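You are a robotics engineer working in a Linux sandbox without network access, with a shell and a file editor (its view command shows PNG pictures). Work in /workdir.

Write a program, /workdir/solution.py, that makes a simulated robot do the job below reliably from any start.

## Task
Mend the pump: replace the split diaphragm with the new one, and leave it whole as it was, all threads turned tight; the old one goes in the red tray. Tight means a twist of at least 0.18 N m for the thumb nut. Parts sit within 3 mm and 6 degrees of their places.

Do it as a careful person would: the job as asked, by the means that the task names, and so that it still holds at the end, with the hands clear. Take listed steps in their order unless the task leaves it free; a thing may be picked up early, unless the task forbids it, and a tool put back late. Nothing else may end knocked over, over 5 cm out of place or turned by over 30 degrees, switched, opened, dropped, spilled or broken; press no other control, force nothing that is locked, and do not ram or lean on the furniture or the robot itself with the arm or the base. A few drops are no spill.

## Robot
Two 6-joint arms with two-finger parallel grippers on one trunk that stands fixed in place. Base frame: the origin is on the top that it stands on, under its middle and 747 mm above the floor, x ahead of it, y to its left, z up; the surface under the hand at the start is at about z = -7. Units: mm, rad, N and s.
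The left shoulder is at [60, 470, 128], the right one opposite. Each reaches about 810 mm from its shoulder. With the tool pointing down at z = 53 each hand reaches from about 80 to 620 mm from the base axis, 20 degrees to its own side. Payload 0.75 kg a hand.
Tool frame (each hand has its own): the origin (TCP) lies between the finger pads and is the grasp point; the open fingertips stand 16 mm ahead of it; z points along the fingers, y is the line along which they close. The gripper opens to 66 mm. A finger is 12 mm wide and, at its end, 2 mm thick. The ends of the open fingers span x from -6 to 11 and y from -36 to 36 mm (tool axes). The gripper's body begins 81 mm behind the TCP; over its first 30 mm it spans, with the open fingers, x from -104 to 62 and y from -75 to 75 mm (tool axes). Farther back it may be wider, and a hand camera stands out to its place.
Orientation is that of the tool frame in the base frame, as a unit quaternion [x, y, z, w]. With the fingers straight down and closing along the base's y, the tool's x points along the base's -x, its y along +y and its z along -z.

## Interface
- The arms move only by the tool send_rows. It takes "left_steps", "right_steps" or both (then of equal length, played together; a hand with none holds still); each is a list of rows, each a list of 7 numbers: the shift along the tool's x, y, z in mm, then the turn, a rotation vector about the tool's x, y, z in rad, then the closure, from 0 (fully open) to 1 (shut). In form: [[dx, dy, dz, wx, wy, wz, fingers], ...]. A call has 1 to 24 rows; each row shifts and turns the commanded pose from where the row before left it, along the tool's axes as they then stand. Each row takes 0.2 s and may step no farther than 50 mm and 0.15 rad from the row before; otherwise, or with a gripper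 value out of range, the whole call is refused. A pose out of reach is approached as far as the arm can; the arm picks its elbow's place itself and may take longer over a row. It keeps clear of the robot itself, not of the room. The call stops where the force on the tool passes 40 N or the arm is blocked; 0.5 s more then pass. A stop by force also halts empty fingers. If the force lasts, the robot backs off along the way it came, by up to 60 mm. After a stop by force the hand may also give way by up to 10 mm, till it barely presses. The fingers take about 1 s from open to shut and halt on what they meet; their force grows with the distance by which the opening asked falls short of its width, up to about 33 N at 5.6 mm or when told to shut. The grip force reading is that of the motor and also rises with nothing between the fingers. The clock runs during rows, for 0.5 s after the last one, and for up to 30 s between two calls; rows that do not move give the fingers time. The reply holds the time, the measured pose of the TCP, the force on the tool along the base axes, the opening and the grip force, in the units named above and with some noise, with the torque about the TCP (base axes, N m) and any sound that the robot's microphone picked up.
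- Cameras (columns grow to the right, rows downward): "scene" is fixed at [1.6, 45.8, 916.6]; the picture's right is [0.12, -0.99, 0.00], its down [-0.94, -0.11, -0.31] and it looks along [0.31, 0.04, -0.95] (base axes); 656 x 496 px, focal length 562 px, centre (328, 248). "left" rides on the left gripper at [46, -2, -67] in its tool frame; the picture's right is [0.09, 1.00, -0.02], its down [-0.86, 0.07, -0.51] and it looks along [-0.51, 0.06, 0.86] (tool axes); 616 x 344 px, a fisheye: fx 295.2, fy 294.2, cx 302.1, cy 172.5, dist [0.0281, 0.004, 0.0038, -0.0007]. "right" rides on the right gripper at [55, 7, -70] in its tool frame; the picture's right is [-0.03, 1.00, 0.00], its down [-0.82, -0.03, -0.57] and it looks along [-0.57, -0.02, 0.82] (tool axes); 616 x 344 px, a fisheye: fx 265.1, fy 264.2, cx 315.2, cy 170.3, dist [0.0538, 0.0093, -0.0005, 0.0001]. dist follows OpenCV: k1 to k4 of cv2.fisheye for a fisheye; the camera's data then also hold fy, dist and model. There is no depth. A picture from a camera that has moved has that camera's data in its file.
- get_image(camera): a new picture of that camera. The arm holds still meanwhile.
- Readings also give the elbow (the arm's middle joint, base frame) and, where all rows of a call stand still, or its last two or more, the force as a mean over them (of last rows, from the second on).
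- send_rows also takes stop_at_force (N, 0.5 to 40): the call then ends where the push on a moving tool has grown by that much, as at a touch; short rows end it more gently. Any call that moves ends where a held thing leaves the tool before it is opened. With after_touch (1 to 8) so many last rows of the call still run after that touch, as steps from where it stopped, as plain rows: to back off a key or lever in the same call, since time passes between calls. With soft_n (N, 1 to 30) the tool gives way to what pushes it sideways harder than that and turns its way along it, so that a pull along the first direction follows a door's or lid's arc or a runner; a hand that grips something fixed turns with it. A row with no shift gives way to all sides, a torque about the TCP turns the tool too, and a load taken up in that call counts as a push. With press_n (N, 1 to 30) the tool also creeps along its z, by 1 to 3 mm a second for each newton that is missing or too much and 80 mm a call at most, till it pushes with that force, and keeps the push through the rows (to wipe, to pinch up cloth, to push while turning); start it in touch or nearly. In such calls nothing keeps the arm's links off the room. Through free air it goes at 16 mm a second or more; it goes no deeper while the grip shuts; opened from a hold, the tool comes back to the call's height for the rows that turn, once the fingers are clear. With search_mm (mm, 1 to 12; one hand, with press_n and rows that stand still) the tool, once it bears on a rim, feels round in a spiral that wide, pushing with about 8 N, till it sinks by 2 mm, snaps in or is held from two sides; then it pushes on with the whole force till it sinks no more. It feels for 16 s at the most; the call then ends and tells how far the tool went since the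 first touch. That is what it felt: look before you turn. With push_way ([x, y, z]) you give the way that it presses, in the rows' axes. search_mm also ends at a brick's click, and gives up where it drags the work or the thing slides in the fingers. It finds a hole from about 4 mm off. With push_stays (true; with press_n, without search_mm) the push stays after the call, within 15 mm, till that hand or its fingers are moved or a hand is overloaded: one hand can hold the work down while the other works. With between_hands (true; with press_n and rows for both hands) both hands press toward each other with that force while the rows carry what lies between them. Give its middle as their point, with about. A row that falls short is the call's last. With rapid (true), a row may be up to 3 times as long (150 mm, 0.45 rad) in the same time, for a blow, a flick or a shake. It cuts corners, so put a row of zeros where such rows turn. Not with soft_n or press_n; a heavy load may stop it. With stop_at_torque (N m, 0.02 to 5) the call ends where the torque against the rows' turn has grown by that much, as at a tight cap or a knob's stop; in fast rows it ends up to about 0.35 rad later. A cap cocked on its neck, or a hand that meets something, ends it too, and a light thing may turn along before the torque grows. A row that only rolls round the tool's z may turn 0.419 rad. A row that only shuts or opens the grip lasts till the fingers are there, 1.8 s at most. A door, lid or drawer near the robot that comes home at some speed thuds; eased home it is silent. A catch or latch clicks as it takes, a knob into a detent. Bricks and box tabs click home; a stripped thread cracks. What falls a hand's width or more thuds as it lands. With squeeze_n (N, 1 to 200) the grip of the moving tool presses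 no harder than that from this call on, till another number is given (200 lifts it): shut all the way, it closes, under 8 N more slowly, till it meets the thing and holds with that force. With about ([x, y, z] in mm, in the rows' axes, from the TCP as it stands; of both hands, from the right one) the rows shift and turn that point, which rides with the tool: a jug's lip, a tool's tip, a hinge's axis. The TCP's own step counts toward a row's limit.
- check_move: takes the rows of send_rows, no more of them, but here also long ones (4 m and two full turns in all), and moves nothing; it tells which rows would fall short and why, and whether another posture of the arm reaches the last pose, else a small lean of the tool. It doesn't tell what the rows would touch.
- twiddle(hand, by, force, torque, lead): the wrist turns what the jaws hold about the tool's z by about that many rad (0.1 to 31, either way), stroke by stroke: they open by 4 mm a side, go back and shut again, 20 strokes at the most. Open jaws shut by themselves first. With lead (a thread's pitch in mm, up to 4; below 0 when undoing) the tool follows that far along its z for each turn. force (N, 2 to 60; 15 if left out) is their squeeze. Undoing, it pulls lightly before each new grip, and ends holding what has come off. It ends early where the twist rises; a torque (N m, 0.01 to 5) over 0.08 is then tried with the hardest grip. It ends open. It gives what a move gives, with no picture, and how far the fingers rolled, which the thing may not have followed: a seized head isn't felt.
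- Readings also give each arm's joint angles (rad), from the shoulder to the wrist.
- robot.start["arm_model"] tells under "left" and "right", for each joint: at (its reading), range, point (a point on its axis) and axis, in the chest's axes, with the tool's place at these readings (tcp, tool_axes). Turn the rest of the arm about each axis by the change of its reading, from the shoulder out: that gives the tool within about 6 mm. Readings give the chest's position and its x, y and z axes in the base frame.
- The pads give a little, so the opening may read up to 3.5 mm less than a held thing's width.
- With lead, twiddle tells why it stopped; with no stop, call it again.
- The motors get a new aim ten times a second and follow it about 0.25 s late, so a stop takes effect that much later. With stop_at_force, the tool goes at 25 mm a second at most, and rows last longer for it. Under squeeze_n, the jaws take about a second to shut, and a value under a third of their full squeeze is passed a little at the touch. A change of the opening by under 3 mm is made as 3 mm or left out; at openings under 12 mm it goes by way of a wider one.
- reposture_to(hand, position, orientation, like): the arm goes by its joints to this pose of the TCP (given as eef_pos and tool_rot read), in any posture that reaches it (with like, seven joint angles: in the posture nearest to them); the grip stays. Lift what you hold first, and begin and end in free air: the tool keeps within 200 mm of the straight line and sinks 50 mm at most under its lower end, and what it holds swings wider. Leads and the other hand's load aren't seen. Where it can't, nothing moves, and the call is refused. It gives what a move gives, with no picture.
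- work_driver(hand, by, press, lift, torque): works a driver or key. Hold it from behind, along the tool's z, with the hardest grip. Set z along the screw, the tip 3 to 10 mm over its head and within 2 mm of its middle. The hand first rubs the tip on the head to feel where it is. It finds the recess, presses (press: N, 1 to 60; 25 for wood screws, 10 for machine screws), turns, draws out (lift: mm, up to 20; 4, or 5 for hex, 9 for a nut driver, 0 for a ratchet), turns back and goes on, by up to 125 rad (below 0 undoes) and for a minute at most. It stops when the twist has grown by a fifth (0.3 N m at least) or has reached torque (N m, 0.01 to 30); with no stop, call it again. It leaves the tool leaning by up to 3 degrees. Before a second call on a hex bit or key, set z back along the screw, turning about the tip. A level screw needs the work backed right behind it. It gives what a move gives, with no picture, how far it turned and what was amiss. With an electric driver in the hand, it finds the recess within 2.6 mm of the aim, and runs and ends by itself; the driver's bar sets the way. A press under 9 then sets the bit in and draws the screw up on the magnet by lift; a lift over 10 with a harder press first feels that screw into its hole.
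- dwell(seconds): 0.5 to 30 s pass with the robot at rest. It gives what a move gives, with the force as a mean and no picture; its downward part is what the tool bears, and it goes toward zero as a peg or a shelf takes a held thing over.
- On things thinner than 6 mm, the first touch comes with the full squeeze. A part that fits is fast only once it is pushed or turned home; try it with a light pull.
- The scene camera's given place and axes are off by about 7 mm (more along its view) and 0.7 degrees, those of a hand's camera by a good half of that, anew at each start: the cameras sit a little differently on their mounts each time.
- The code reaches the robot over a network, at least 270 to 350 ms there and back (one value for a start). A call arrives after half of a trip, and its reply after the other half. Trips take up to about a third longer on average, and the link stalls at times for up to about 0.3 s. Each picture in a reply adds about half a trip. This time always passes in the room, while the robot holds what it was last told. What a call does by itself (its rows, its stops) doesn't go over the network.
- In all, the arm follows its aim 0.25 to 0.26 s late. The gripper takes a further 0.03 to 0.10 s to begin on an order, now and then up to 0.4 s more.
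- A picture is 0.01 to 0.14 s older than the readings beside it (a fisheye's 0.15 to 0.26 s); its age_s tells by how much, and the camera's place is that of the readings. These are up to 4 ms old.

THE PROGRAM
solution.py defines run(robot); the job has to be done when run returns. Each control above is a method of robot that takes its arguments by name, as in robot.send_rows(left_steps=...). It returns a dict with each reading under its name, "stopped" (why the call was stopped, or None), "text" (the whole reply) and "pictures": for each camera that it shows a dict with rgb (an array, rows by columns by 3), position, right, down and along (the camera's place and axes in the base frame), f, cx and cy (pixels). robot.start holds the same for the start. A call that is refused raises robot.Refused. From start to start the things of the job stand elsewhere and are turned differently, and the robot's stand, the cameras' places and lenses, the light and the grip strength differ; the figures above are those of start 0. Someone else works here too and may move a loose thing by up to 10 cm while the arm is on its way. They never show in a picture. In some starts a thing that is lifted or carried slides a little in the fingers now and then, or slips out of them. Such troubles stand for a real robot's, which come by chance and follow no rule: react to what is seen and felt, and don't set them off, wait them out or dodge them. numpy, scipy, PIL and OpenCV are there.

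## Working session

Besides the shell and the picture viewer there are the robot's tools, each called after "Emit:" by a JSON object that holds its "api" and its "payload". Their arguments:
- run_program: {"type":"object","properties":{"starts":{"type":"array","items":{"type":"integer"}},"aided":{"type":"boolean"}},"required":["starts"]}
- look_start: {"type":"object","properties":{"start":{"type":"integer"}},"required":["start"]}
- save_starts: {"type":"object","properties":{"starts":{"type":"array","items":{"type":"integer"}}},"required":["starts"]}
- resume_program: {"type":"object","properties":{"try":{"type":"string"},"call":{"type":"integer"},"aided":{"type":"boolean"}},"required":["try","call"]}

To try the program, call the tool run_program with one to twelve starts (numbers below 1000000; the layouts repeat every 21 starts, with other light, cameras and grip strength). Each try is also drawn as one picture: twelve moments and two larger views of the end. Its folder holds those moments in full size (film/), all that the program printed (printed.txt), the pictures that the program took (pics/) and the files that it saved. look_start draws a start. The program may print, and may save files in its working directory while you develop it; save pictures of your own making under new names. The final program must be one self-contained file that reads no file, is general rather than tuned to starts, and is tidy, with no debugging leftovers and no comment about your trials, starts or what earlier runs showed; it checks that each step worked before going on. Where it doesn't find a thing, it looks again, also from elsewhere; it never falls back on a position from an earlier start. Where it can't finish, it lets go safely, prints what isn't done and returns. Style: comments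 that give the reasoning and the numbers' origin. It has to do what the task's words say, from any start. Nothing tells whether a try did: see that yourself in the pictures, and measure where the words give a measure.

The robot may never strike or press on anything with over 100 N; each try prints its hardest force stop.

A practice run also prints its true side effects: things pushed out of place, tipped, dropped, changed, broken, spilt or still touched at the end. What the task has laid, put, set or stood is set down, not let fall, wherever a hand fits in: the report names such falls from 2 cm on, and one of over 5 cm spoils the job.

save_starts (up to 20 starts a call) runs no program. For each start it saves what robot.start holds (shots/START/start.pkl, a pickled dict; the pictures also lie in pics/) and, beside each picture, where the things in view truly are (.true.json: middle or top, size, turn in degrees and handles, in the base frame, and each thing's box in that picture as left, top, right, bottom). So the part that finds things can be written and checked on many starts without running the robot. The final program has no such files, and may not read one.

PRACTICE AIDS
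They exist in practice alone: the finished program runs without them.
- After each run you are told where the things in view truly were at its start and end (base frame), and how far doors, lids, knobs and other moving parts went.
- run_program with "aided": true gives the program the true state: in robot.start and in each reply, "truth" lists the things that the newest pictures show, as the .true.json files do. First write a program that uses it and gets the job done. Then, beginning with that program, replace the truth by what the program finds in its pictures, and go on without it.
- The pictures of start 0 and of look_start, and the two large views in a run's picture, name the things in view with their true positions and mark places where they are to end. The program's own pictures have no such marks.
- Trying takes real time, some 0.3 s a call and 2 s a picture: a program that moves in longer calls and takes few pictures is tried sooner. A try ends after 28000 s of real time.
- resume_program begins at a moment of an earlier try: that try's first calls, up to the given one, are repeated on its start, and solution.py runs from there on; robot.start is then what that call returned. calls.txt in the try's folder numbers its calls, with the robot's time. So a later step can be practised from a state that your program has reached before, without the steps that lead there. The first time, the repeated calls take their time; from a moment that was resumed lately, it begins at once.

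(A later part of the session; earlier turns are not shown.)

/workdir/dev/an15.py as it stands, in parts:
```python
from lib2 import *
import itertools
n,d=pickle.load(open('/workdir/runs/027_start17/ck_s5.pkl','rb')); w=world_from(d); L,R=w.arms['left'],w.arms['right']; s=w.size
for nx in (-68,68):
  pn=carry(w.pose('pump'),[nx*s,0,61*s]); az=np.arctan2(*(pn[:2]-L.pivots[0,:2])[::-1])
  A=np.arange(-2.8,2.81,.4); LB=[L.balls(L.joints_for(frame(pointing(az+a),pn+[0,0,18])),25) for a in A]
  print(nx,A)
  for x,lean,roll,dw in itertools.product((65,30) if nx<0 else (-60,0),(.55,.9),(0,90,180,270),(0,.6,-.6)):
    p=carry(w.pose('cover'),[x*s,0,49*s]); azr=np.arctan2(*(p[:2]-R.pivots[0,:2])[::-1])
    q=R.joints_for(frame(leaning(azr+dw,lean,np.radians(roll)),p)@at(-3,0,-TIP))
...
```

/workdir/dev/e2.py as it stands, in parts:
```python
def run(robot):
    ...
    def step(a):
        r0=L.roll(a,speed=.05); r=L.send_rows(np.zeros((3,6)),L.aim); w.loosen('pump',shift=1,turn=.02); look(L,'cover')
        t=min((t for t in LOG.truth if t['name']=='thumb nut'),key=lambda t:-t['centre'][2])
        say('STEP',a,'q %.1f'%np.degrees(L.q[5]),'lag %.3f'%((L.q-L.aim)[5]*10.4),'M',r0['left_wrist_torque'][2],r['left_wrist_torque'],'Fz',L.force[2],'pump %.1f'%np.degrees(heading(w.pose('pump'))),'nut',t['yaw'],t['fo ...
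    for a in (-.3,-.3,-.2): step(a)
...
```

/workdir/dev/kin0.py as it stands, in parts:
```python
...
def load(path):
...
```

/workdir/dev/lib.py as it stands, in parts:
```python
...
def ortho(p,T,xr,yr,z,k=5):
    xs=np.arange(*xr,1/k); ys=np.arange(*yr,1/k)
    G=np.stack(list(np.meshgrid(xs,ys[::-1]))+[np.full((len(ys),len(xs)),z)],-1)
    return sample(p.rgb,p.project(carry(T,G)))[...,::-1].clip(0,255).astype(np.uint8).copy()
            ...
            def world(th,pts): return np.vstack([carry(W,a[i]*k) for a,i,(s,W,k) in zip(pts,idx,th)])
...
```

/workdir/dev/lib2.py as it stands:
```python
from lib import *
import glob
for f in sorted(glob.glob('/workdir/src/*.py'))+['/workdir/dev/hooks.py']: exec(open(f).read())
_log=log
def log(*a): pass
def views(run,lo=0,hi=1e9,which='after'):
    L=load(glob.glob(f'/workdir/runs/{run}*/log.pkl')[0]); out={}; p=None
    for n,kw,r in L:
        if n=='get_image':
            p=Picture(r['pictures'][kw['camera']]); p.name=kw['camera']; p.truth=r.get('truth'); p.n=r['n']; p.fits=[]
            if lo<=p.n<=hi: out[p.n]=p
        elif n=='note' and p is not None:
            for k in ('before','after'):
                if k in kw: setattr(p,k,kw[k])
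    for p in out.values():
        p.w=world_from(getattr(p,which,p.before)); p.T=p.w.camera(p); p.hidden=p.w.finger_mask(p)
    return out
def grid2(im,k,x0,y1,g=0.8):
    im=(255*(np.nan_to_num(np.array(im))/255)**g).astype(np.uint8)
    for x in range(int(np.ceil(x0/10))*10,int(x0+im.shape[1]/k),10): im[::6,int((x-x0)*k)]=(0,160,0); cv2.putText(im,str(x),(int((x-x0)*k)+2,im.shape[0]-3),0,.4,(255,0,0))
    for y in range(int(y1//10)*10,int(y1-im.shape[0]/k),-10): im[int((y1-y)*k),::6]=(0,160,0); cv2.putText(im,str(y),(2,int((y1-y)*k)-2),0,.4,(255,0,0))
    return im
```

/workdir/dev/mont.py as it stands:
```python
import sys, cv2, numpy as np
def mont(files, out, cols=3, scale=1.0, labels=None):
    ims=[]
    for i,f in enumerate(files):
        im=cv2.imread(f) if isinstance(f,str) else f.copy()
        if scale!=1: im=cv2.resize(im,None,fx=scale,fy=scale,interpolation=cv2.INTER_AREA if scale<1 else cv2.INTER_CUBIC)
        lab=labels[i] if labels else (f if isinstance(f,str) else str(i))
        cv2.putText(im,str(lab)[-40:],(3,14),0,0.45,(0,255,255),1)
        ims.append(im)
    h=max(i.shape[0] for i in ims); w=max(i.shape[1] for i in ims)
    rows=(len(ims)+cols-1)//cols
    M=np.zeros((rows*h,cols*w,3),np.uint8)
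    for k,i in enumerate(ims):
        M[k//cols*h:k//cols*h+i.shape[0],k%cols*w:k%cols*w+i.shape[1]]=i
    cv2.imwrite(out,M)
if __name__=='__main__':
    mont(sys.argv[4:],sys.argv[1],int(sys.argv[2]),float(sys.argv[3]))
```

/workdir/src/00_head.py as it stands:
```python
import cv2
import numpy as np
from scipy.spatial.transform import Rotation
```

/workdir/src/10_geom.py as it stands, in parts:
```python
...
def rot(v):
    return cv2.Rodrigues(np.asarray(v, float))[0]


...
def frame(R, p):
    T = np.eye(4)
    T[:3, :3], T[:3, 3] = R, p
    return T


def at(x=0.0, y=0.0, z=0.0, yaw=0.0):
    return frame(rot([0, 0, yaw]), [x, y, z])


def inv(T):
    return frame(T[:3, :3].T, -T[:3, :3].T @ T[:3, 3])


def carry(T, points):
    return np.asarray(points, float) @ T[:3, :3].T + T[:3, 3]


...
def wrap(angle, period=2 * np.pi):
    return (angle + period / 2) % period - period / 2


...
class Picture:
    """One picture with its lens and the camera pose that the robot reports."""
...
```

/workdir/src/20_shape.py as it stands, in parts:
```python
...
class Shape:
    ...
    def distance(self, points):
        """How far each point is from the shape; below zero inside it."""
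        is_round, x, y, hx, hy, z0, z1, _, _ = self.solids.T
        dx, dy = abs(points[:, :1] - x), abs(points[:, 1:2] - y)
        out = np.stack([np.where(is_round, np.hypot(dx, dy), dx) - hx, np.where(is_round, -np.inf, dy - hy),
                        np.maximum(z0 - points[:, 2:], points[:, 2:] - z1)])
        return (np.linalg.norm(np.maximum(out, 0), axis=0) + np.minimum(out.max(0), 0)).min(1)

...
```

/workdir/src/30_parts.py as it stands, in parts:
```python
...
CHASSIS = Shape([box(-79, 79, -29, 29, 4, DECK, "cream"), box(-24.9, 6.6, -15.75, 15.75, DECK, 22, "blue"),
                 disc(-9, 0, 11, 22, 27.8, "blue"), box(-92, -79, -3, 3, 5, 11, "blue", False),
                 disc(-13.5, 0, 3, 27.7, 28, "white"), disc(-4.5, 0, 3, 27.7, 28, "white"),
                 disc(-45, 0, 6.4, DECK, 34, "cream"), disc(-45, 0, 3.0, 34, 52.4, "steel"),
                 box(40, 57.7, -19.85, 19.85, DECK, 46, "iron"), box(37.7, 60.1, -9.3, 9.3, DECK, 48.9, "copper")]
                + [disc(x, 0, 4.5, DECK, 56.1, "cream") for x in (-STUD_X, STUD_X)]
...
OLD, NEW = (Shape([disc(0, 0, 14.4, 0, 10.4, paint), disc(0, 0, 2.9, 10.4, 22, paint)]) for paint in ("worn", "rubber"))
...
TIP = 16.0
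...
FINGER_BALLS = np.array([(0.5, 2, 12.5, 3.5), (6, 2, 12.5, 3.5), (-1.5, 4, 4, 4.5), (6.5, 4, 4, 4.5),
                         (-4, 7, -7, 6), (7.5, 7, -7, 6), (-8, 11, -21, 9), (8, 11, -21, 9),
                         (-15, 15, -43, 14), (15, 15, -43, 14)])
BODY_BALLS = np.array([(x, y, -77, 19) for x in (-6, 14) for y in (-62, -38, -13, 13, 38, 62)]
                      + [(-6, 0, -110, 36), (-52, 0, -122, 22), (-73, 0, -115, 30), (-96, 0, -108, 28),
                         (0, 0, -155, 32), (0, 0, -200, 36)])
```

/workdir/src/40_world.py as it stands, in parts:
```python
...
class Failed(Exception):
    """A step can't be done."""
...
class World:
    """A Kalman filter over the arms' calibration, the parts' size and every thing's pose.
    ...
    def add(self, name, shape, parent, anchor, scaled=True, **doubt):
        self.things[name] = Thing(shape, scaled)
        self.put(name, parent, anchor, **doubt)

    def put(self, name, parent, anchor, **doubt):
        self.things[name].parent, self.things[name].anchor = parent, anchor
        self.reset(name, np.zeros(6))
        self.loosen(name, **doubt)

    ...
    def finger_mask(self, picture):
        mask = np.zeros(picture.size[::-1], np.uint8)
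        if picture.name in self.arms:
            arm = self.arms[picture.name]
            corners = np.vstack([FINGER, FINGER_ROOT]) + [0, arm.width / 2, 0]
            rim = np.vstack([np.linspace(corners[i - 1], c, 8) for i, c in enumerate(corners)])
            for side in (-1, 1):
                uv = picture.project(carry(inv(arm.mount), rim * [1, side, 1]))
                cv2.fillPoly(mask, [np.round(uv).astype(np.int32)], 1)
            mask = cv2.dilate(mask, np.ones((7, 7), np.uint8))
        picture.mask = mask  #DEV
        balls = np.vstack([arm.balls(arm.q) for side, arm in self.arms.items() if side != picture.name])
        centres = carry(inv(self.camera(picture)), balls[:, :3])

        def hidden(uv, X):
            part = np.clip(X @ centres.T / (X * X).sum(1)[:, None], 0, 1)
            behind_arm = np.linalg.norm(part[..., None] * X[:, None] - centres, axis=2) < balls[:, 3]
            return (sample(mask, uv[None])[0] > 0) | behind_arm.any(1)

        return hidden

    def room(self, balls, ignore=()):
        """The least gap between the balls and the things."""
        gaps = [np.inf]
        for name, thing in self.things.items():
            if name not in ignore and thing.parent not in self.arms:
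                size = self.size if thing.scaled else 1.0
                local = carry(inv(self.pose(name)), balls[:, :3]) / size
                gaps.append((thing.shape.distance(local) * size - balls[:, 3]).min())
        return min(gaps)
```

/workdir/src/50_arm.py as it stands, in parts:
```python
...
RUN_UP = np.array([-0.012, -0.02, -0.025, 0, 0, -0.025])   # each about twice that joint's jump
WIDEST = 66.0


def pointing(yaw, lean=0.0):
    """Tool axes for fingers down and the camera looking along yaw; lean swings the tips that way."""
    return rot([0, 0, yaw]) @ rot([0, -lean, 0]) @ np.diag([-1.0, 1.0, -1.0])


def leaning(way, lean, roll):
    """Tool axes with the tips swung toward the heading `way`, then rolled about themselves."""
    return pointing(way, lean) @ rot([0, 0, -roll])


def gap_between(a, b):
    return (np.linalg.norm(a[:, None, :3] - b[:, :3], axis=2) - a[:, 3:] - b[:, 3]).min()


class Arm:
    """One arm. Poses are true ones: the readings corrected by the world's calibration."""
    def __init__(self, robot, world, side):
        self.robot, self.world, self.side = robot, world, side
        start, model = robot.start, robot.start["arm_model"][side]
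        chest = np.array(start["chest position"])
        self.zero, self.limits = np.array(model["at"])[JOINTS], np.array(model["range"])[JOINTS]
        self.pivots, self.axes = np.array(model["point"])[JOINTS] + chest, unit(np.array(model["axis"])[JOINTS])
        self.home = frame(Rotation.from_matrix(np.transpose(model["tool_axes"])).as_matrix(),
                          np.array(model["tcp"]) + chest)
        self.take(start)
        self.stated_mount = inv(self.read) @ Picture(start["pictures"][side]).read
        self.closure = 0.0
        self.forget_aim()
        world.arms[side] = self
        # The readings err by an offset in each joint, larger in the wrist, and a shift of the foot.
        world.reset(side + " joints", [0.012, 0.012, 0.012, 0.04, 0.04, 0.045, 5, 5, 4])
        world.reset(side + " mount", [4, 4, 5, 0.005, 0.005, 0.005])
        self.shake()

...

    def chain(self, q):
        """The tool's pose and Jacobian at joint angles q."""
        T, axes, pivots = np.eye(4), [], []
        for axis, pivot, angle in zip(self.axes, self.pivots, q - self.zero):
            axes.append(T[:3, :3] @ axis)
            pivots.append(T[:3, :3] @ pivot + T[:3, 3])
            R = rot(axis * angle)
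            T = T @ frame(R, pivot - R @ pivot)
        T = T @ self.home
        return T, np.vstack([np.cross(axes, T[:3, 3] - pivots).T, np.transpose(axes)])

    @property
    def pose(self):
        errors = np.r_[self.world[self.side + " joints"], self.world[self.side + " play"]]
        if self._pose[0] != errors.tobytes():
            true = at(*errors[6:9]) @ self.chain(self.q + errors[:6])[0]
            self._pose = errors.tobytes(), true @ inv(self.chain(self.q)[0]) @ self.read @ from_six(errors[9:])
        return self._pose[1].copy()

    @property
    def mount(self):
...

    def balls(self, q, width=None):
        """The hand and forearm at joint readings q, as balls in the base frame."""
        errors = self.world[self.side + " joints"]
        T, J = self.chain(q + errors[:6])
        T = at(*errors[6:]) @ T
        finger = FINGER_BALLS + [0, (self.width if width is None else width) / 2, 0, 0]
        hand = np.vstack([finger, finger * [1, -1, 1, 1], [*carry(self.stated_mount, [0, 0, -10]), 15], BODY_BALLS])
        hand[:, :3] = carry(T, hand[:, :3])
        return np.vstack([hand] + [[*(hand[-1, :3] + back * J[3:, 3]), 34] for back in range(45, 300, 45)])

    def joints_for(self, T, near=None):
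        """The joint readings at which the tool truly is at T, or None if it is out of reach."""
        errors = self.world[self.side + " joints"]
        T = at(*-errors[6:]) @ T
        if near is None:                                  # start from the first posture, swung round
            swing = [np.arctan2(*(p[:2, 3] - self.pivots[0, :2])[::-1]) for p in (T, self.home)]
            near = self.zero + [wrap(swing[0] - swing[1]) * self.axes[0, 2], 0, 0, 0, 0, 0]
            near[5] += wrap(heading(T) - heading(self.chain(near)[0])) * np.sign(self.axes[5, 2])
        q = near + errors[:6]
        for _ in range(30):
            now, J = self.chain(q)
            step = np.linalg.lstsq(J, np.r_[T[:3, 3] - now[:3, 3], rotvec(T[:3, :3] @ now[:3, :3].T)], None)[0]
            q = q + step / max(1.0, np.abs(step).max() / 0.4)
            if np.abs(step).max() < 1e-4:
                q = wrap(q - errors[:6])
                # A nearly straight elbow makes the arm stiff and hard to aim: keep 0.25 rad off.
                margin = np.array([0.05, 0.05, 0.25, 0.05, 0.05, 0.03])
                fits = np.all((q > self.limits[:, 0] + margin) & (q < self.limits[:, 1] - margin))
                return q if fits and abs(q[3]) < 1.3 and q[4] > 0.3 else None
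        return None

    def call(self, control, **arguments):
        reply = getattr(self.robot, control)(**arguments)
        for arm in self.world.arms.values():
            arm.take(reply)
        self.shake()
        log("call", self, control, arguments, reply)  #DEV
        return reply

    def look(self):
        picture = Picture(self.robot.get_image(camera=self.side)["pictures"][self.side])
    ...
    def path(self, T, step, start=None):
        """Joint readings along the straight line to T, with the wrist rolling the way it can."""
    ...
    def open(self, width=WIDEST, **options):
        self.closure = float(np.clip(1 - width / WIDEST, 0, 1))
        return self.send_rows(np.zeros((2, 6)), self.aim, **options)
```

```bash
cd /workdir && grep -E 'STEP|heard| gap \[np' runs/030_start17/out.txt | cut -c1-170
```

```text
786 gap [np.float64(58.68520690129563), np.float64(58.96374215961909), np.float64(43.113463440890925), np.float64(44.92430984179272), np.float64(36.38251821544705)]
800 STEP -0.3 q 144.4 lag 0.044 M 0.05 [0.26, 0.3, 0.07] Fz 0.7 pump -76.5 nut 104.0 [61.0, 75.0] 25.0 [] []
803 STEP -0.3 q 127.5 lag 0.096 M 0.04 [0.18, 0.25, 0.06] Fz 1.0 pump -76.5 nut 87.0 [61.0, 75.0] 25.0 [] []
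806 STEP -0.2 q 115.8 lag 0.054 M 0.07 [0.18, 0.19, 0.06] Fz 0.7 pump -76.4 nut 76.0 [61.0, 75.0] 25.0 [] []
809 STEP -0.1 q 110.1 lag 0.064 M 0.1 [0.32, 0.22, 0.08] Fz 0.4 pump -76.5 nut 70.0 [61.0, 75.0] 25.0 [] []
812 STEP -0.1 q 104.7 lag 0.116 M 0.18 [0.37, 0.27, 0.15] Fz 0.0 pump -76.6 nut 64.0 [61.0, 75.0] 25.0 [] []
815 STEP -0.1 q 99.1 lag 0.148 M 0.27 [-0.09, 0.06, 0.22] Fz -0.3 pump -76.8 nut 59.0 [61.0, 74.0] 25.0 [] []
818 STEP -0.1 q 93.6 lag 0.189 M 0.3 [0.04, 0.03, 0.23] Fz -0.5 pump -76.8 nut 56.0 [61.0, 74.0] 25.0 [] []
821 STEP -0.1 q 87.9 lag 0.189 M 0.24 [0.07, -0.01, 0.1] Fz 0.4 pump -76.9 nut 56.0 [61.0, 74.0] 24.6 [] []
824 STEP -0.1 q 81.6 lag 0.085 M 0.11 [-0.18, -0.19, 0.1] Fz -0.6 pump -76.9 nut 56.0 [61.0, 74.0] 24.2 [] []
827 STEP -0.1 q 76.7 lag 0.241 M 0.31 [-0.01, 0.07, 0.33] Fz -0.2 pump -76.9 nut 54.0 [61.0, 74.0] 24.2 [] []
830 STEP -0.1 q 70.9 lag 0.220 M 0.42 [-0.18, 0.04, 0.31] Fz 1.2 pump -77.0 nut 50.0 [61.0, 74.0] 24.2 [] []
833 STEP -0.1 q 65.2 lag 0.231 M 0.42 [-0.09, -0.04, 0.39] Fz 0.1 pump -77.1 nut 48.0 [61.0, 74.0] 24.6 [] []
836 STEP -0.1 q 59.2 lag 0.179 M 0.37 [0.24, 0.08, 0.29] Fz 0.6 pump -77.8 nut 47.0 [61.0, 74.0] 24.6 [] []
839 STEP -0.1 q 53.2 lag 0.137 M 0.14 [0.29, 0.1, 0.15] Fz 4.8 pump -78.1 nut 46.0 [61.0, 74.0] 24.6 [] []
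842 STEP -0.1 q 47.4 lag 0.116 M 0.26 [0.13, 0.14, 0.21] Fz 1.4 pump -78.2 nut 46.0 [61.0, 74.0] 24.2 [] []
845 STEP -0.1 q 42.3 lag 0.231 M 0.42 [0.37, 0.09, 0.32] Fz 7.3 pump -78.2 nut 46.0 [61.0, 74.0] 23.8 [] []
848 STEP -0.1 q 35.9 lag 0.116 M 0.25 [0.26, 0.1, 0.22] Fz 5.3 pump -78.5 nut 45.0 [61.0, 74.0] 23.4 [] []
851 STEP 0.1 q 40.2 lag -0.144 M -0.27 [0.28, 0.13, -0.21] Fz 10.8 pump -78.2 nut 46.0 [61.0, 74.0] 23.4 [] []
854 STEP 0.1 q 46.5 lag -0.040 M -0.08 [0.17, 0.17, -0.01] Fz 11.2 pump -78.5 nut 46.0 [61.0, 74.0] 22.2 [] []
857 STEP 0.1 q 52.1 lag -0.071 M -0.03 [0.25, 0.21, 0.0] Fz 5.1 pump -78.7 nut 46.0 [61.0, 74.0] 21.4 [] []
860 STEP 0.1 q 57.6 lag -0.112 M -0.22 [0.27, 0.17, -0.14] Fz 4.5 pump -78.9 nut 46.0 [61.0, 74.0] 21.1 [] []
863 STEP 0.1 q 63.7 lag 0.000 M 0.02 [-0.09, -0.01, 0.04] Fz -1.2 pump -83.2 nut 42.0 [61.0, 74.0] 0.0 ['stopped in row 3 (left hand): the held thing left the tool; the c
866 STEP 0.1 q 69.2 lag -0.042 M -0.05 [-0.11, -0.03, 0.01] Fz -0.9 pump -83.3 nut 42.0 [61.0, 74.0] 0.0 [] []
```

```bash
cd /workdir && ls shots/2 shots/2/pics shots/1/pics; python3 - <<'E'
import pickle,cv2,sys,json,glob
sys.path.insert(0,'dev')
from mont import mont
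ims=[pickle.load(open(f'shots/{k}/start.pkl','rb'))['pictures']['scene']['rgb'][...,::-1].copy() for k in range(20)]
mont(ims[:12],'view/a.jpg',4,.76,[str(k) for k in range(12)]); mont(ims[12:],'view/b.jpg',4,.76,[str(k) for k in range(12,20)])
S={}
for g in glob.glob('shots/*/pics/*.true.json'):
    d=json.load(open(g)); d=d if isinstance(d,list) else d.get('things',d)
    for t in d:
        if 'size' in t: S.setdefault(t['name'],set()).add(tuple(t['size']))
for k,v in S.items(): print(k,sorted(v)[:1],sorted(v)[-1:],len(v))
E
```

```text
shots/1/pics:
000_left.json
000_left.png
000_left.true.json
000_right.json
000_right.png
000_right.true.json
000_scene.json
000_scene.png
000_scene.true.json

shots/2:
pics
start.pkl

shots/2/pics:
000_left.json
000_left.png
000_right.json
000_right.png
000_scene.json
000_scene.png
air pump [(161.0, 54.0, 67.0)] [(183.0, 62.0, 76.0)] 10
pump cover [(149.0, 54.0, 46.0)] [(170.0, 62.0, 52.0)] 10
new diaphragm [(27.0, 27.0, 21.0)] [(31.0, 31.0, 24.0)] 5
thumb nut [(23.0, 23.0, 12.0)] [(27.0, 27.0, 14.0)] 6
scrap [(106.0, 87.0)] [(114.0, 88.0)] 13
air pump leaflet [(420.0, 193.0, 265.0)] [(420.0, 193.0, 265.0)] 1
red tray [(112.0, 92.0, 20.0)] [(119.0, 99.0, 21.0)] 11
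spares board [(93.0, 93.0, 8.0)] [(100.0, 100.0, 9.0)] 6
sponge filter leaflet [(420.0, 193.0, 265.0)] [(420.0, 193.0, 265.0)] 1
```

View /workdir/view/a.jpg

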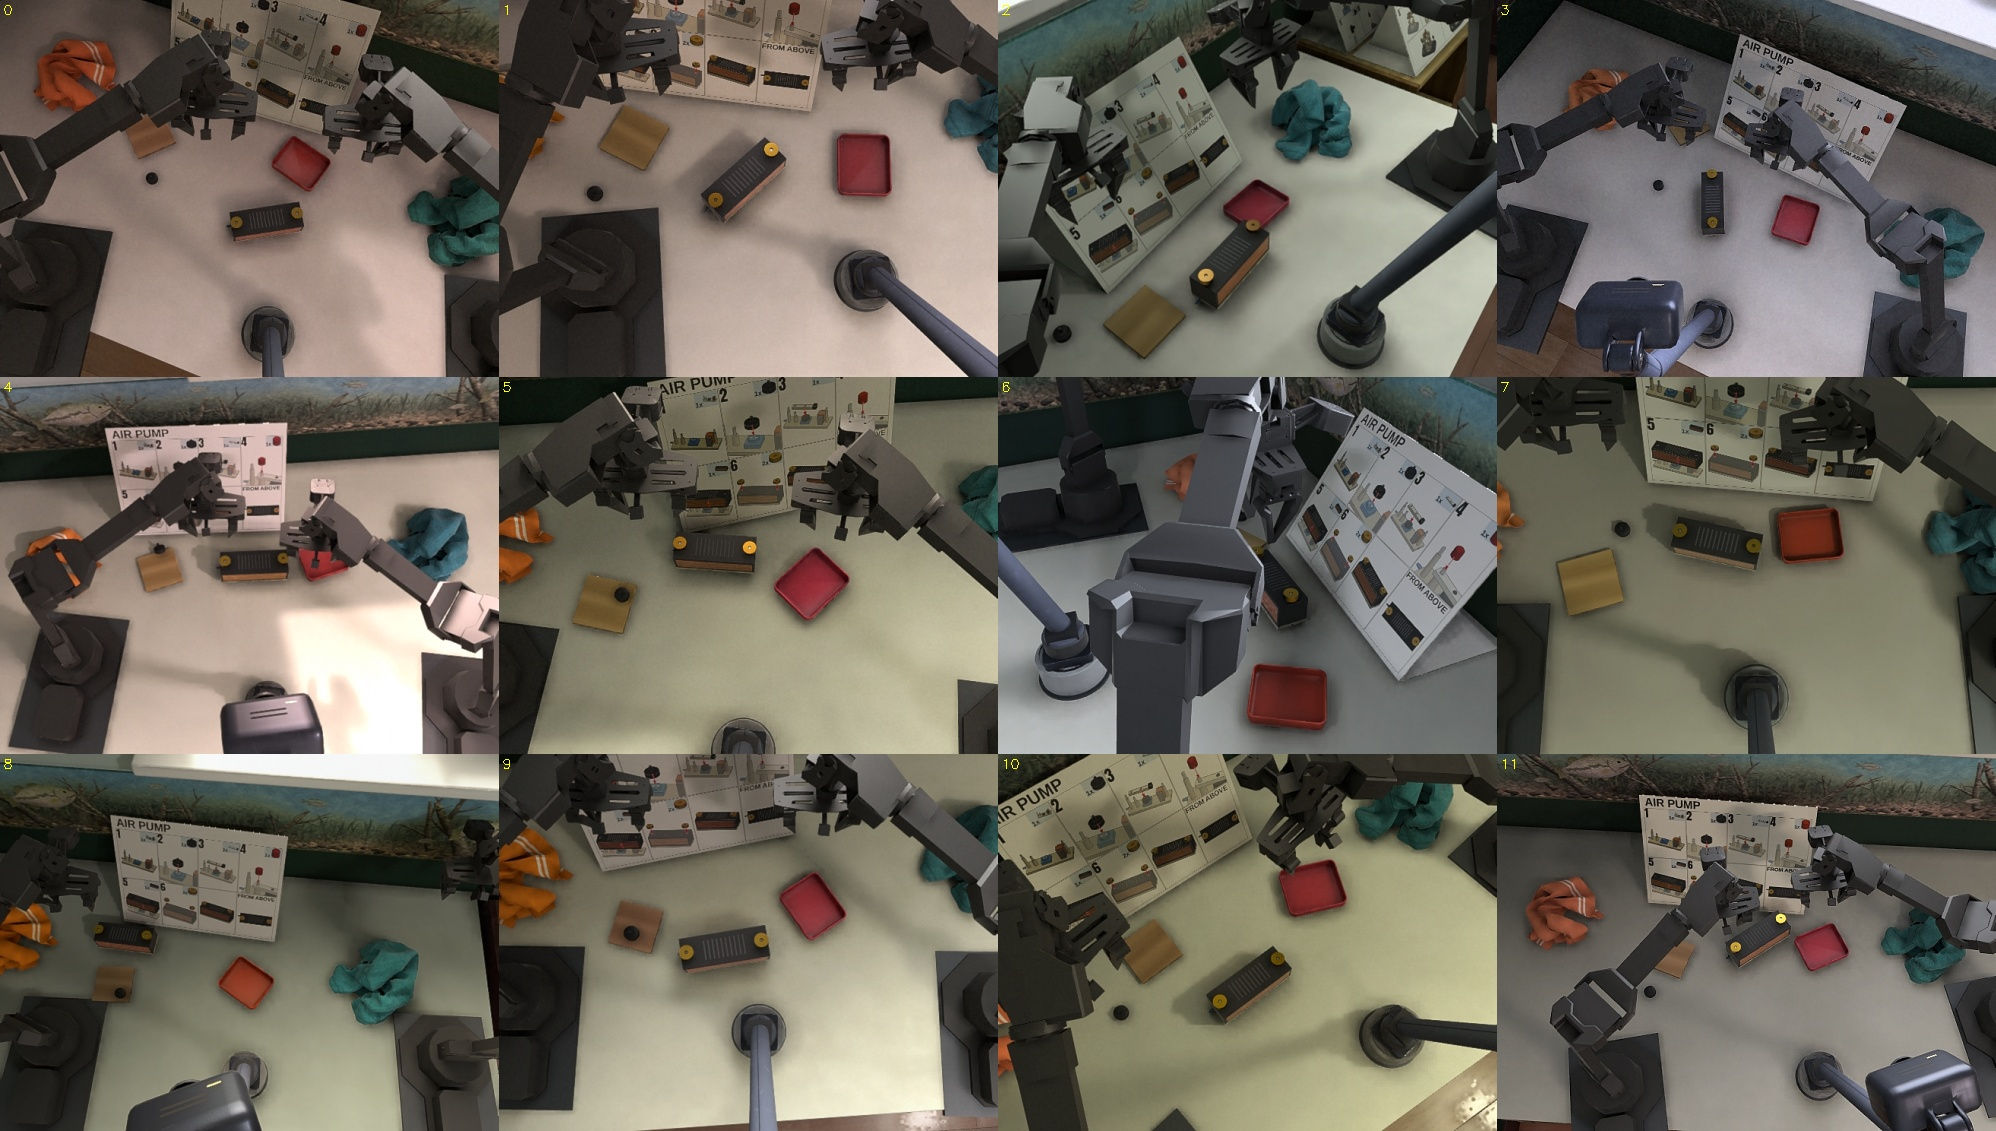

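View /workdir/view/b.jpg

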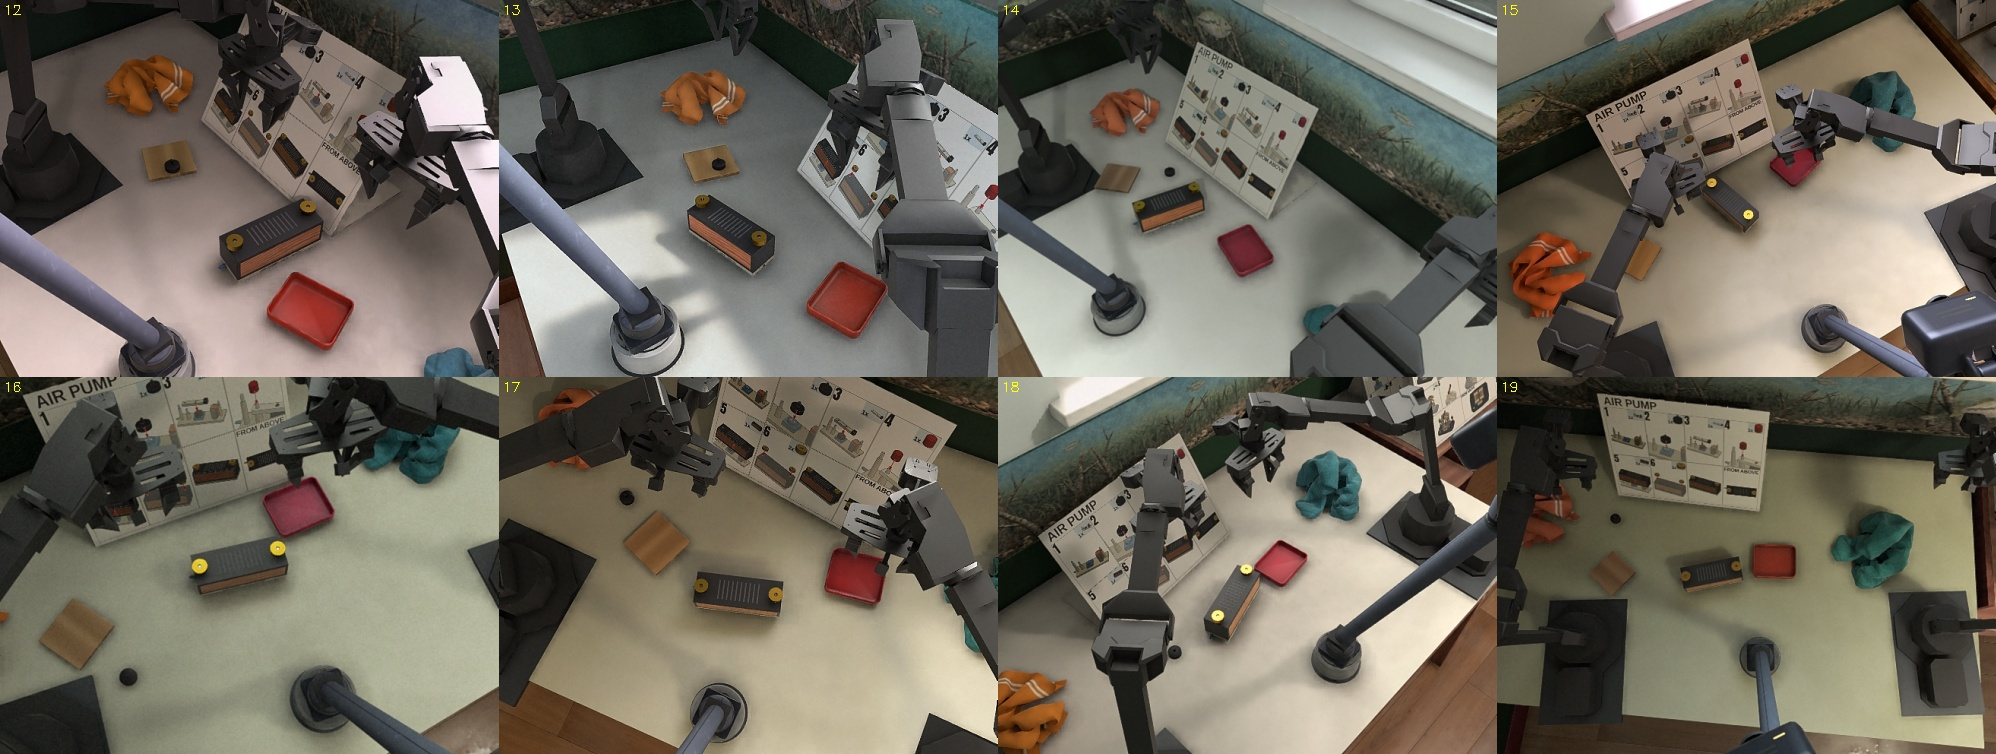

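```bash
cd /workdir && cp -r src src_old && python3 - <<'E'
import re
s=open('src/10_geom.py').read()
s=s.replace('''    return np.asarray(points, float) @ T[:3, :3].T + T[:3, 3]
''','''    """Moves points by a pose; a stack of poses gives a stack of point sets."""
    return np.asarray(points, float) @ T[..., :3, :3].swapaxes(-1, -2) + (T[:3, 3] if T.ndim == 2 else T[:, None, :3, 3])
''')
open('src/10_geom.py','w').write(s)
s=open('src/50_arm.py').read()
a=s.index('    def chain('); b=s.index('    @property\n    def pose')
s=s[:a]+'''    def chain(self, q):
        """The tool's pose and Jacobian at joint angles q, or at each of a stack of them."""
        angle = (q - self.zero)[..., None, None]
        turns = np.eye(4) + np.sin(angle) * self.twists + (1 - np.cos(angle)) * (self.twists @ self.twists)
        for i in range(1, 6):
            turns[..., i, :, :] = turns[..., i - 1, :, :] @ turns[..., i, :, :]
        T = turns[..., 5, :, :] @ self.home
        axes, pivots = (np.einsum("...ijk,ik->...ij", turns[..., :3, :3], v) for v in (self.axes, self.pivots))
        levers = T[..., None, :3, 3] - pivots - turns[..., :3, 3]
        return T, np.concatenate([np.cross(axes, levers), axes], -1).swapaxes(-1, -2)

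'''+s[b:]
s=s.replace('''        self.home = frame(''','''        spins = [np.cross(np.eye(3), axis) for axis in self.axes]
        self.twists = np.array([np.pad(np.c_[K, -K @ p], ((0, 1), (0, 0))) for K, p in zip(spins, self.pivots)])
        self.home = frame(''')
a=s.index('    def balls('); b=s.index('    def call(')
s=s[:a]+'''    def balls(self, q, width=None):
        """The hand and forearm at a stack of joint readings, as balls in the base frame."""
        errors = self.world[self.side + " joints"]
        T, J = self.chain(np.atleast_2d(q) + errors[:6])
        finger = FINGER_BALLS + [0, (self.width if width is None else width) / 2, 0, 0]
        hand = np.vstack([finger, finger * [1, -1, 1, 1], [*carry(self.stated_mount, [0, 0, -10]), 15], BODY_BALLS])
        places = carry(at(*errors[6:]) @ T, hand[:, :3])
        places = np.hstack([places, places[:, -1:] + FOREARM[:, :1] * J[:, None, 3:, 3]])
        return np.dstack([places, np.broadcast_to(np.r_[hand[:, 3], FOREARM[:, 1]], places.shape[:2])])

    def solve(self, poses, near=None):
        """The joint readings at which the tool truly is at each pose, and which are in reach."""
        errors = self.world[self.side + " joints"]
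        poses = at(*-errors[6:]) @ np.reshape(poses, (-1, 4, 4))
        if near is None:                                  # a middling posture, swung round to the pose
            near = np.tile(MIDDLING, (len(poses), 1))
            near[:, 0] = self.bearing(poses[:, :3, 3]) * np.sign(self.axes[0, 2])
            rest = self.chain(near)[0].swapaxes(1, 2)[:, :2, :3] @ poses[:, :3, :2]
            near[:, 5] = np.arctan2(rest[:, 0, 1] - rest[:, 1, 0], rest[:, 0, 0] + rest[:, 1, 1]) * np.sign(self.axes[5, 2])
        q = np.atleast_2d(near) + errors[:6]
        for _ in range(14):
            now, J = self.chain(q)
            miss = np.c_[(poses - now)[:, :3, 3], np.cross(now[:, :3, :3], poses[:, :3, :3], axis=1).sum(2) / 2]
            step = np.linalg.solve(J + 1e-9 * np.eye(6), miss[..., None])[..., 0]
            longest = np.abs(step).max(1)
            q = q + step / np.maximum(1, longest / 0.4)[:, None]
            if longest.max() < 1e-4:
                break
        q = wrap(q - errors[:6])
        # A nearly straight elbow or wrist makes the arm hard to aim, so those are kept bent.
        margin = np.array([0.05, 0.05, 0.25, 0.05, 0.05, 0.03])
        fits = np.all((q > self.limits[:, 0] + margin) & (q < self.limits[:, 1] - margin), 1)
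        return q, fits & (longest < 1e-3) & (abs(q[:, 3]) < 1.3) & (q[:, 4] > 0.3)

    def joints_for(self, T, near=None):
        q, ok = self.solve(T, near)
        if not ok[0]:
            raise Failed("a pose is out of reach")
        return q[0]

    def bearing(self, point):
        """The heading from the shoulder to a point."""
        return np.arctan2(point[..., 1] - self.pivots[0, 1], point[..., 0] - self.pivots[0, 0])

'''+s[b:]
s=s.replace('WIDEST = 66.0\n','MIDDLING = np.array([0, 0.2, 1.7, 0, 1.27, 0])              # fingers down, 44 cm out\nWIDEST = 66.0\n')
s=s.replace('''def gap_between(a, b):
    return (np.linalg.norm(a[:, None, :3] - b[:, :3], axis=2) - a[:, 3:] - b[:, 3]).min()
''','''def gaps_between(some, others):
    """The least gap between each of some sets of balls and each of the others."""
    flat = others.reshape(-1, 4)
    return np.array([((cdist(balls[:, :3], flat[:, :3]) - balls[:, 3:]).min(0) - flat[:, 3])
                     .reshape(len(others), -1).min(1) for balls in some])
''')
open('src/50_arm.py','w').write(s)
s=open('src/30_parts.py').read()
s=s.rstrip()+'\nFOREARM = np.array([(back, 34) for back in range(45, 300, 45)])     # from the wrist back; radius\n\n\n'
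open('src/30_parts.py','w').write(s)
open('src/00_head.py','w').write('import itertools\n\nimport cv2\nimport numpy as np\nfrom scipy.spatial.distance import cdist\nfrom scipy.spatial.transform import Rotation\n\n')
s=open('src/40_world.py').read()
a=s.index('    def room(')
s=s[:a]+'''    def room(self, balls, ignore=()):
        """The least gap between each set of balls and the things."""
        flat = balls.reshape(-1, 4)
        gaps = flat[:, 2] - self.table
        for name, thing in self.things.items():
            if name not in ignore and thing.parent not in self.arms:
                size = self.size if thing.scaled else 1.0
                gaps = np.minimum(gaps, thing.shape.distance(carry(inv(self.pose(name)), flat[:, :3]) / size) * size)
        return (gaps - flat[:, 3]).reshape(balls.shape[:2]).min(1)


'''
s=s.replace('arm.balls(arm.q) for side','arm.balls(arm.q)[0] for side')
open('src/40_world.py','w').write(s)
E
cat > dev/fake.py <<'E'
from lib2 import *
import json
class Fake:
    def __init__(s,k): s.start=pickle.load(open(f'/workdir/shots/{k}/start.pkl','rb'))
def truth(k):
    T={}
    for g in glob.glob(f'/workdir/shots/{k}/pics/*.true.json'):
        d=json.load(open(g)); d=d if isinstance(d,list) else d.get('things',d)
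        for t in d:
            if 'centre' in t: T.setdefault(t['name'],t)
    return T
def fake(k):
    r=Fake(k); w=World(); return w,Arm(r,w,'left'),Arm(r,w,'right')
E
cat > dev/an16.py <<'E'
from fake import *
w,L,R=fake(0)
for a in (L,R): print(a.limits.T,a.axes.round(2).tolist(),a.zero,a.chain(MIDDLING)[0],sep='\n')
w.add('pump',CHASSIS,'table',at(250,50)); w.add('old',OLD,'pump',at(-9,0,22))
def pulls(arm,p,width,name):
    K=list(itertools.product(np.arange(0,360,15),(0,.3,-.3,.55,-.55)))
    P=np.array([frame(pointing(np.radians(y),l),p)@at(-2.5,0,-TIP+3) for y,l in K])
    q,ok=arm.solve(P); ok&=arm.solve(at(z=50)@P)[1]; b=arm.balls(q,width); ok&=(w.room(b+[0,0,2,0],[name])>2.5)&(w.room(b[:,20:])>8)
    return np.array(K)[ok],np.hstack([b[ok],b[ok]+[0,0,25,0]])
def holds(arm,p):
    K=list(itertools.product(np.arange(-1.2,1.3,.4),(.3,.55,.8),np.arange(0,360,45)))
    P=np.array([frame(leaning(arm.bearing(p)+y,l,np.radians(r)),p)@at(-3,0,-TIP) for y,l,r in K])
    q,ok=arm.solve(P); ok&=arm.solve(at(z=50)@P)[1]; b=arm.balls(q,0); ok&=(w.room(b+[0,0,5,0])>2.5)&(w.room(b[:,20:])>8)
    return np.array(K)[ok],b[ok]
for pos in ((220,50),(330,100)):
  for yaw in (-165,-120,-80,-45,-12):
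    w.put('pump','table',at(*pos,0,np.radians(yaw))); t=time.time()
    for A,B in ((L,R),(R,L)):
        K,b=pulls(A,carry(w.pose('old'),[0,0,6]),40,'old'); o=[]
        for sp in ((14,0,12),(22,0,12),(18,15,12),(18,-15,12),(44,0,49),(-34,15,12),(-34,-15,12),(-45,0,52.4)):
            H,c=holds(B,carry(w.pose('pump'),sp))
            o.append('%4.0f'%gaps_between(b,c).max() if len(K) and len(H) else '   -')
        print(pos,yaw,A.side[0],len(K),*o,'%.1fs'%(time.time()-t),flush=True)
E
cd dev && python3 an16.py
```

```text
[[-3.1 -1.8  0.  -3.1 -1.8 -3.1]
 [ 3.1  1.2  3.1  3.1  2.2  3.1]]
[[0.0, 0.0, -1.0], [0.78, 0.63, 0.0], [0.78, 0.63, 0.0], [-0.63, 0.77, -0.12], [0.78, 0.63, -0.0], [0.01, -0.01, 1.0]]
[0.9 0.2 1.2 0.  1.7 0.9]
[[ -1.   -0.   -0.  456.1]
 [ -0.    1.   -0.  470. ]
 [  0.    0.   -1.  113.7]
 [  0.    0.    0.    1. ]]
[[-3.1 -1.8  0.  -3.1 -1.8 -3.1]
 [ 3.1  1.2  3.1  3.1  2.2  3.1]]
[[0.0, 0.0, 1.0], [-0.79, 0.61, 0.0], [-0.79, 0.61, 0.0], [0.61, 0.79, 0.08], [-0.79, 0.61, -0.0], [-0.01, -0.01, -1.0]]
[ 0.9  0.3  1.2 -0.   1.7  0.9]
[[  -1.     0.    -0.   456.1]
 [   0.     1.     0.  -469.9]
 [   0.    -0.    -1.   113.6]
 [   0.     0.     0.     1. ]]
(220, 50) -165 l 65    -  -10    4  -30   27   18    -   19 0.5s
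(220, 50) -165 r 50    -  -19    -    1    9    -   22   21 0.8s
(220, 50) -120 l 65    -    -    8   10   35   17    -    4 0.3s
(220, 50) -120 r 47    -   -3  -12    8    8    -   17    7 0.7s
(220, 50) -80 l 61    -  -14    -    6   21    -   19    7 0.4s
(220, 50) -80 r 47    -   -7    8    4   -4   18   25   20 0.8s
(220, 50) -45 l 62    -   -9    -    4   25    -   17   19 0.4s
(220, 50) -45 r 52    -    3   13  -21   15   21   25   22 0.8s
(220, 50) -12 l 65    -  -19    -   10   36    -   25   22 0.4s
(220, 50) -12 r 54    -  -15   22    -   31   13    -   16 0.8s
(330, 100) -165 l 65    -  -18    5    -   34   18    -    4 0.4s
(330, 100) -165 r 14    -  -15    -    5   -0    -   17   19 0.7s
(330, 100) -120 l 63    -    -   18   22   40    -    -  -11 0.3s
(330, 100) -120 r 14    -  -26    -  -14  -14    -   25   -2 0.6s
(330, 100) -80 l 62    -   -8    2    8   33    -   10    3 0.4s
(330, 100) -80 r 19    -  -24  -26  -13  -11   15   22   26 0.7s
(330, 100) -45 l 61    -  -14    -    6   35    -   23   15 0.4s
(330, 100) -45 r 11    -   -8   -5  -23   -8   25   13   19 0.7s
(330, 100) -12 l 64    -  -21    -   10   33    -   16   23 0.4s
(330, 100) -12 r 6    -   -3   11  -24   23   17    -    5 0.7s
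```

```bash
cd /workdir && cat > dev/an17.py <<'E'
from fake import *
ims=[]
for k in (8,14,19,7):
    r=Fake(k); p=Picture(r.start['pictures']['scene']); t=truth(k)['air pump leaflet']; print(t)
    W=at(*t['centre'][:2],t['foot_top_z'][0],np.radians(t['yaw']))@at(y=-96)@frame(rot([np.radians(55),0,0]),[0,0,0])
    ims.append(grid2(ortho(p,inv(p.read)@W,(-240,240),(-30,350),0,2),2,-240,350)*0+ortho(p,inv(p.read)@W,(-240,240),(-30,350),0,2))
    for x in range(-200,201,50): cv2.putText(ims[-1],str(x),((x+240)*2,755),0,.4,(255,0,0)); ims[-1][::8,(x+240)*2]=(0,255,0)
    for y in range(0,351,50): cv2.putText(ims[-1],str(y),(0,(350-y)*2),0,.4,(255,0,0)); ims[-1][(350-y)*2,::8]=(0,255,0)
mont(ims,'/workdir/view/a.jpg',2,.8)
E
cd dev && python3 an17.py
```

```text
{'name': 'air pump leaflet', 'centre': [467.0, 138.0, 125.0], 'size': [420.0, 193.0, 265.0], 'yaw': -96.0, 'tilt': 0, 'foot_top_z': [-8.0, 257.0], 'box': [145, 80, 379, 247]}
{'name': 'air pump leaflet', 'centre': [491.0, 198.0, 133.0], 'size': [420.0, 193.0, 265.0], 'yaw': -86.0, 'tilt': 0, 'foot_top_z': [0.0, 265.0], 'box': [220, 55, 422, 289]}
{'name': 'air pump leaflet', 'centre': [542.0, 182.0, 130.0], 'size': [420.0, 193.0, 265.0], 'yaw': -98.0, 'tilt': 0, 'foot_top_z': [-3.0, 262.0], 'box': [132, 21, 359, 177]}
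{'name': 'air pump leaflet', 'centre': [467.0, -25.0, 126.0], 'size': [420.0, 193.0, 265.0], 'yaw': -96.0, 'tilt': 0, 'foot_top_z': [-7.0, 258.0], 'box': [183, 0, 541, 163]}
```

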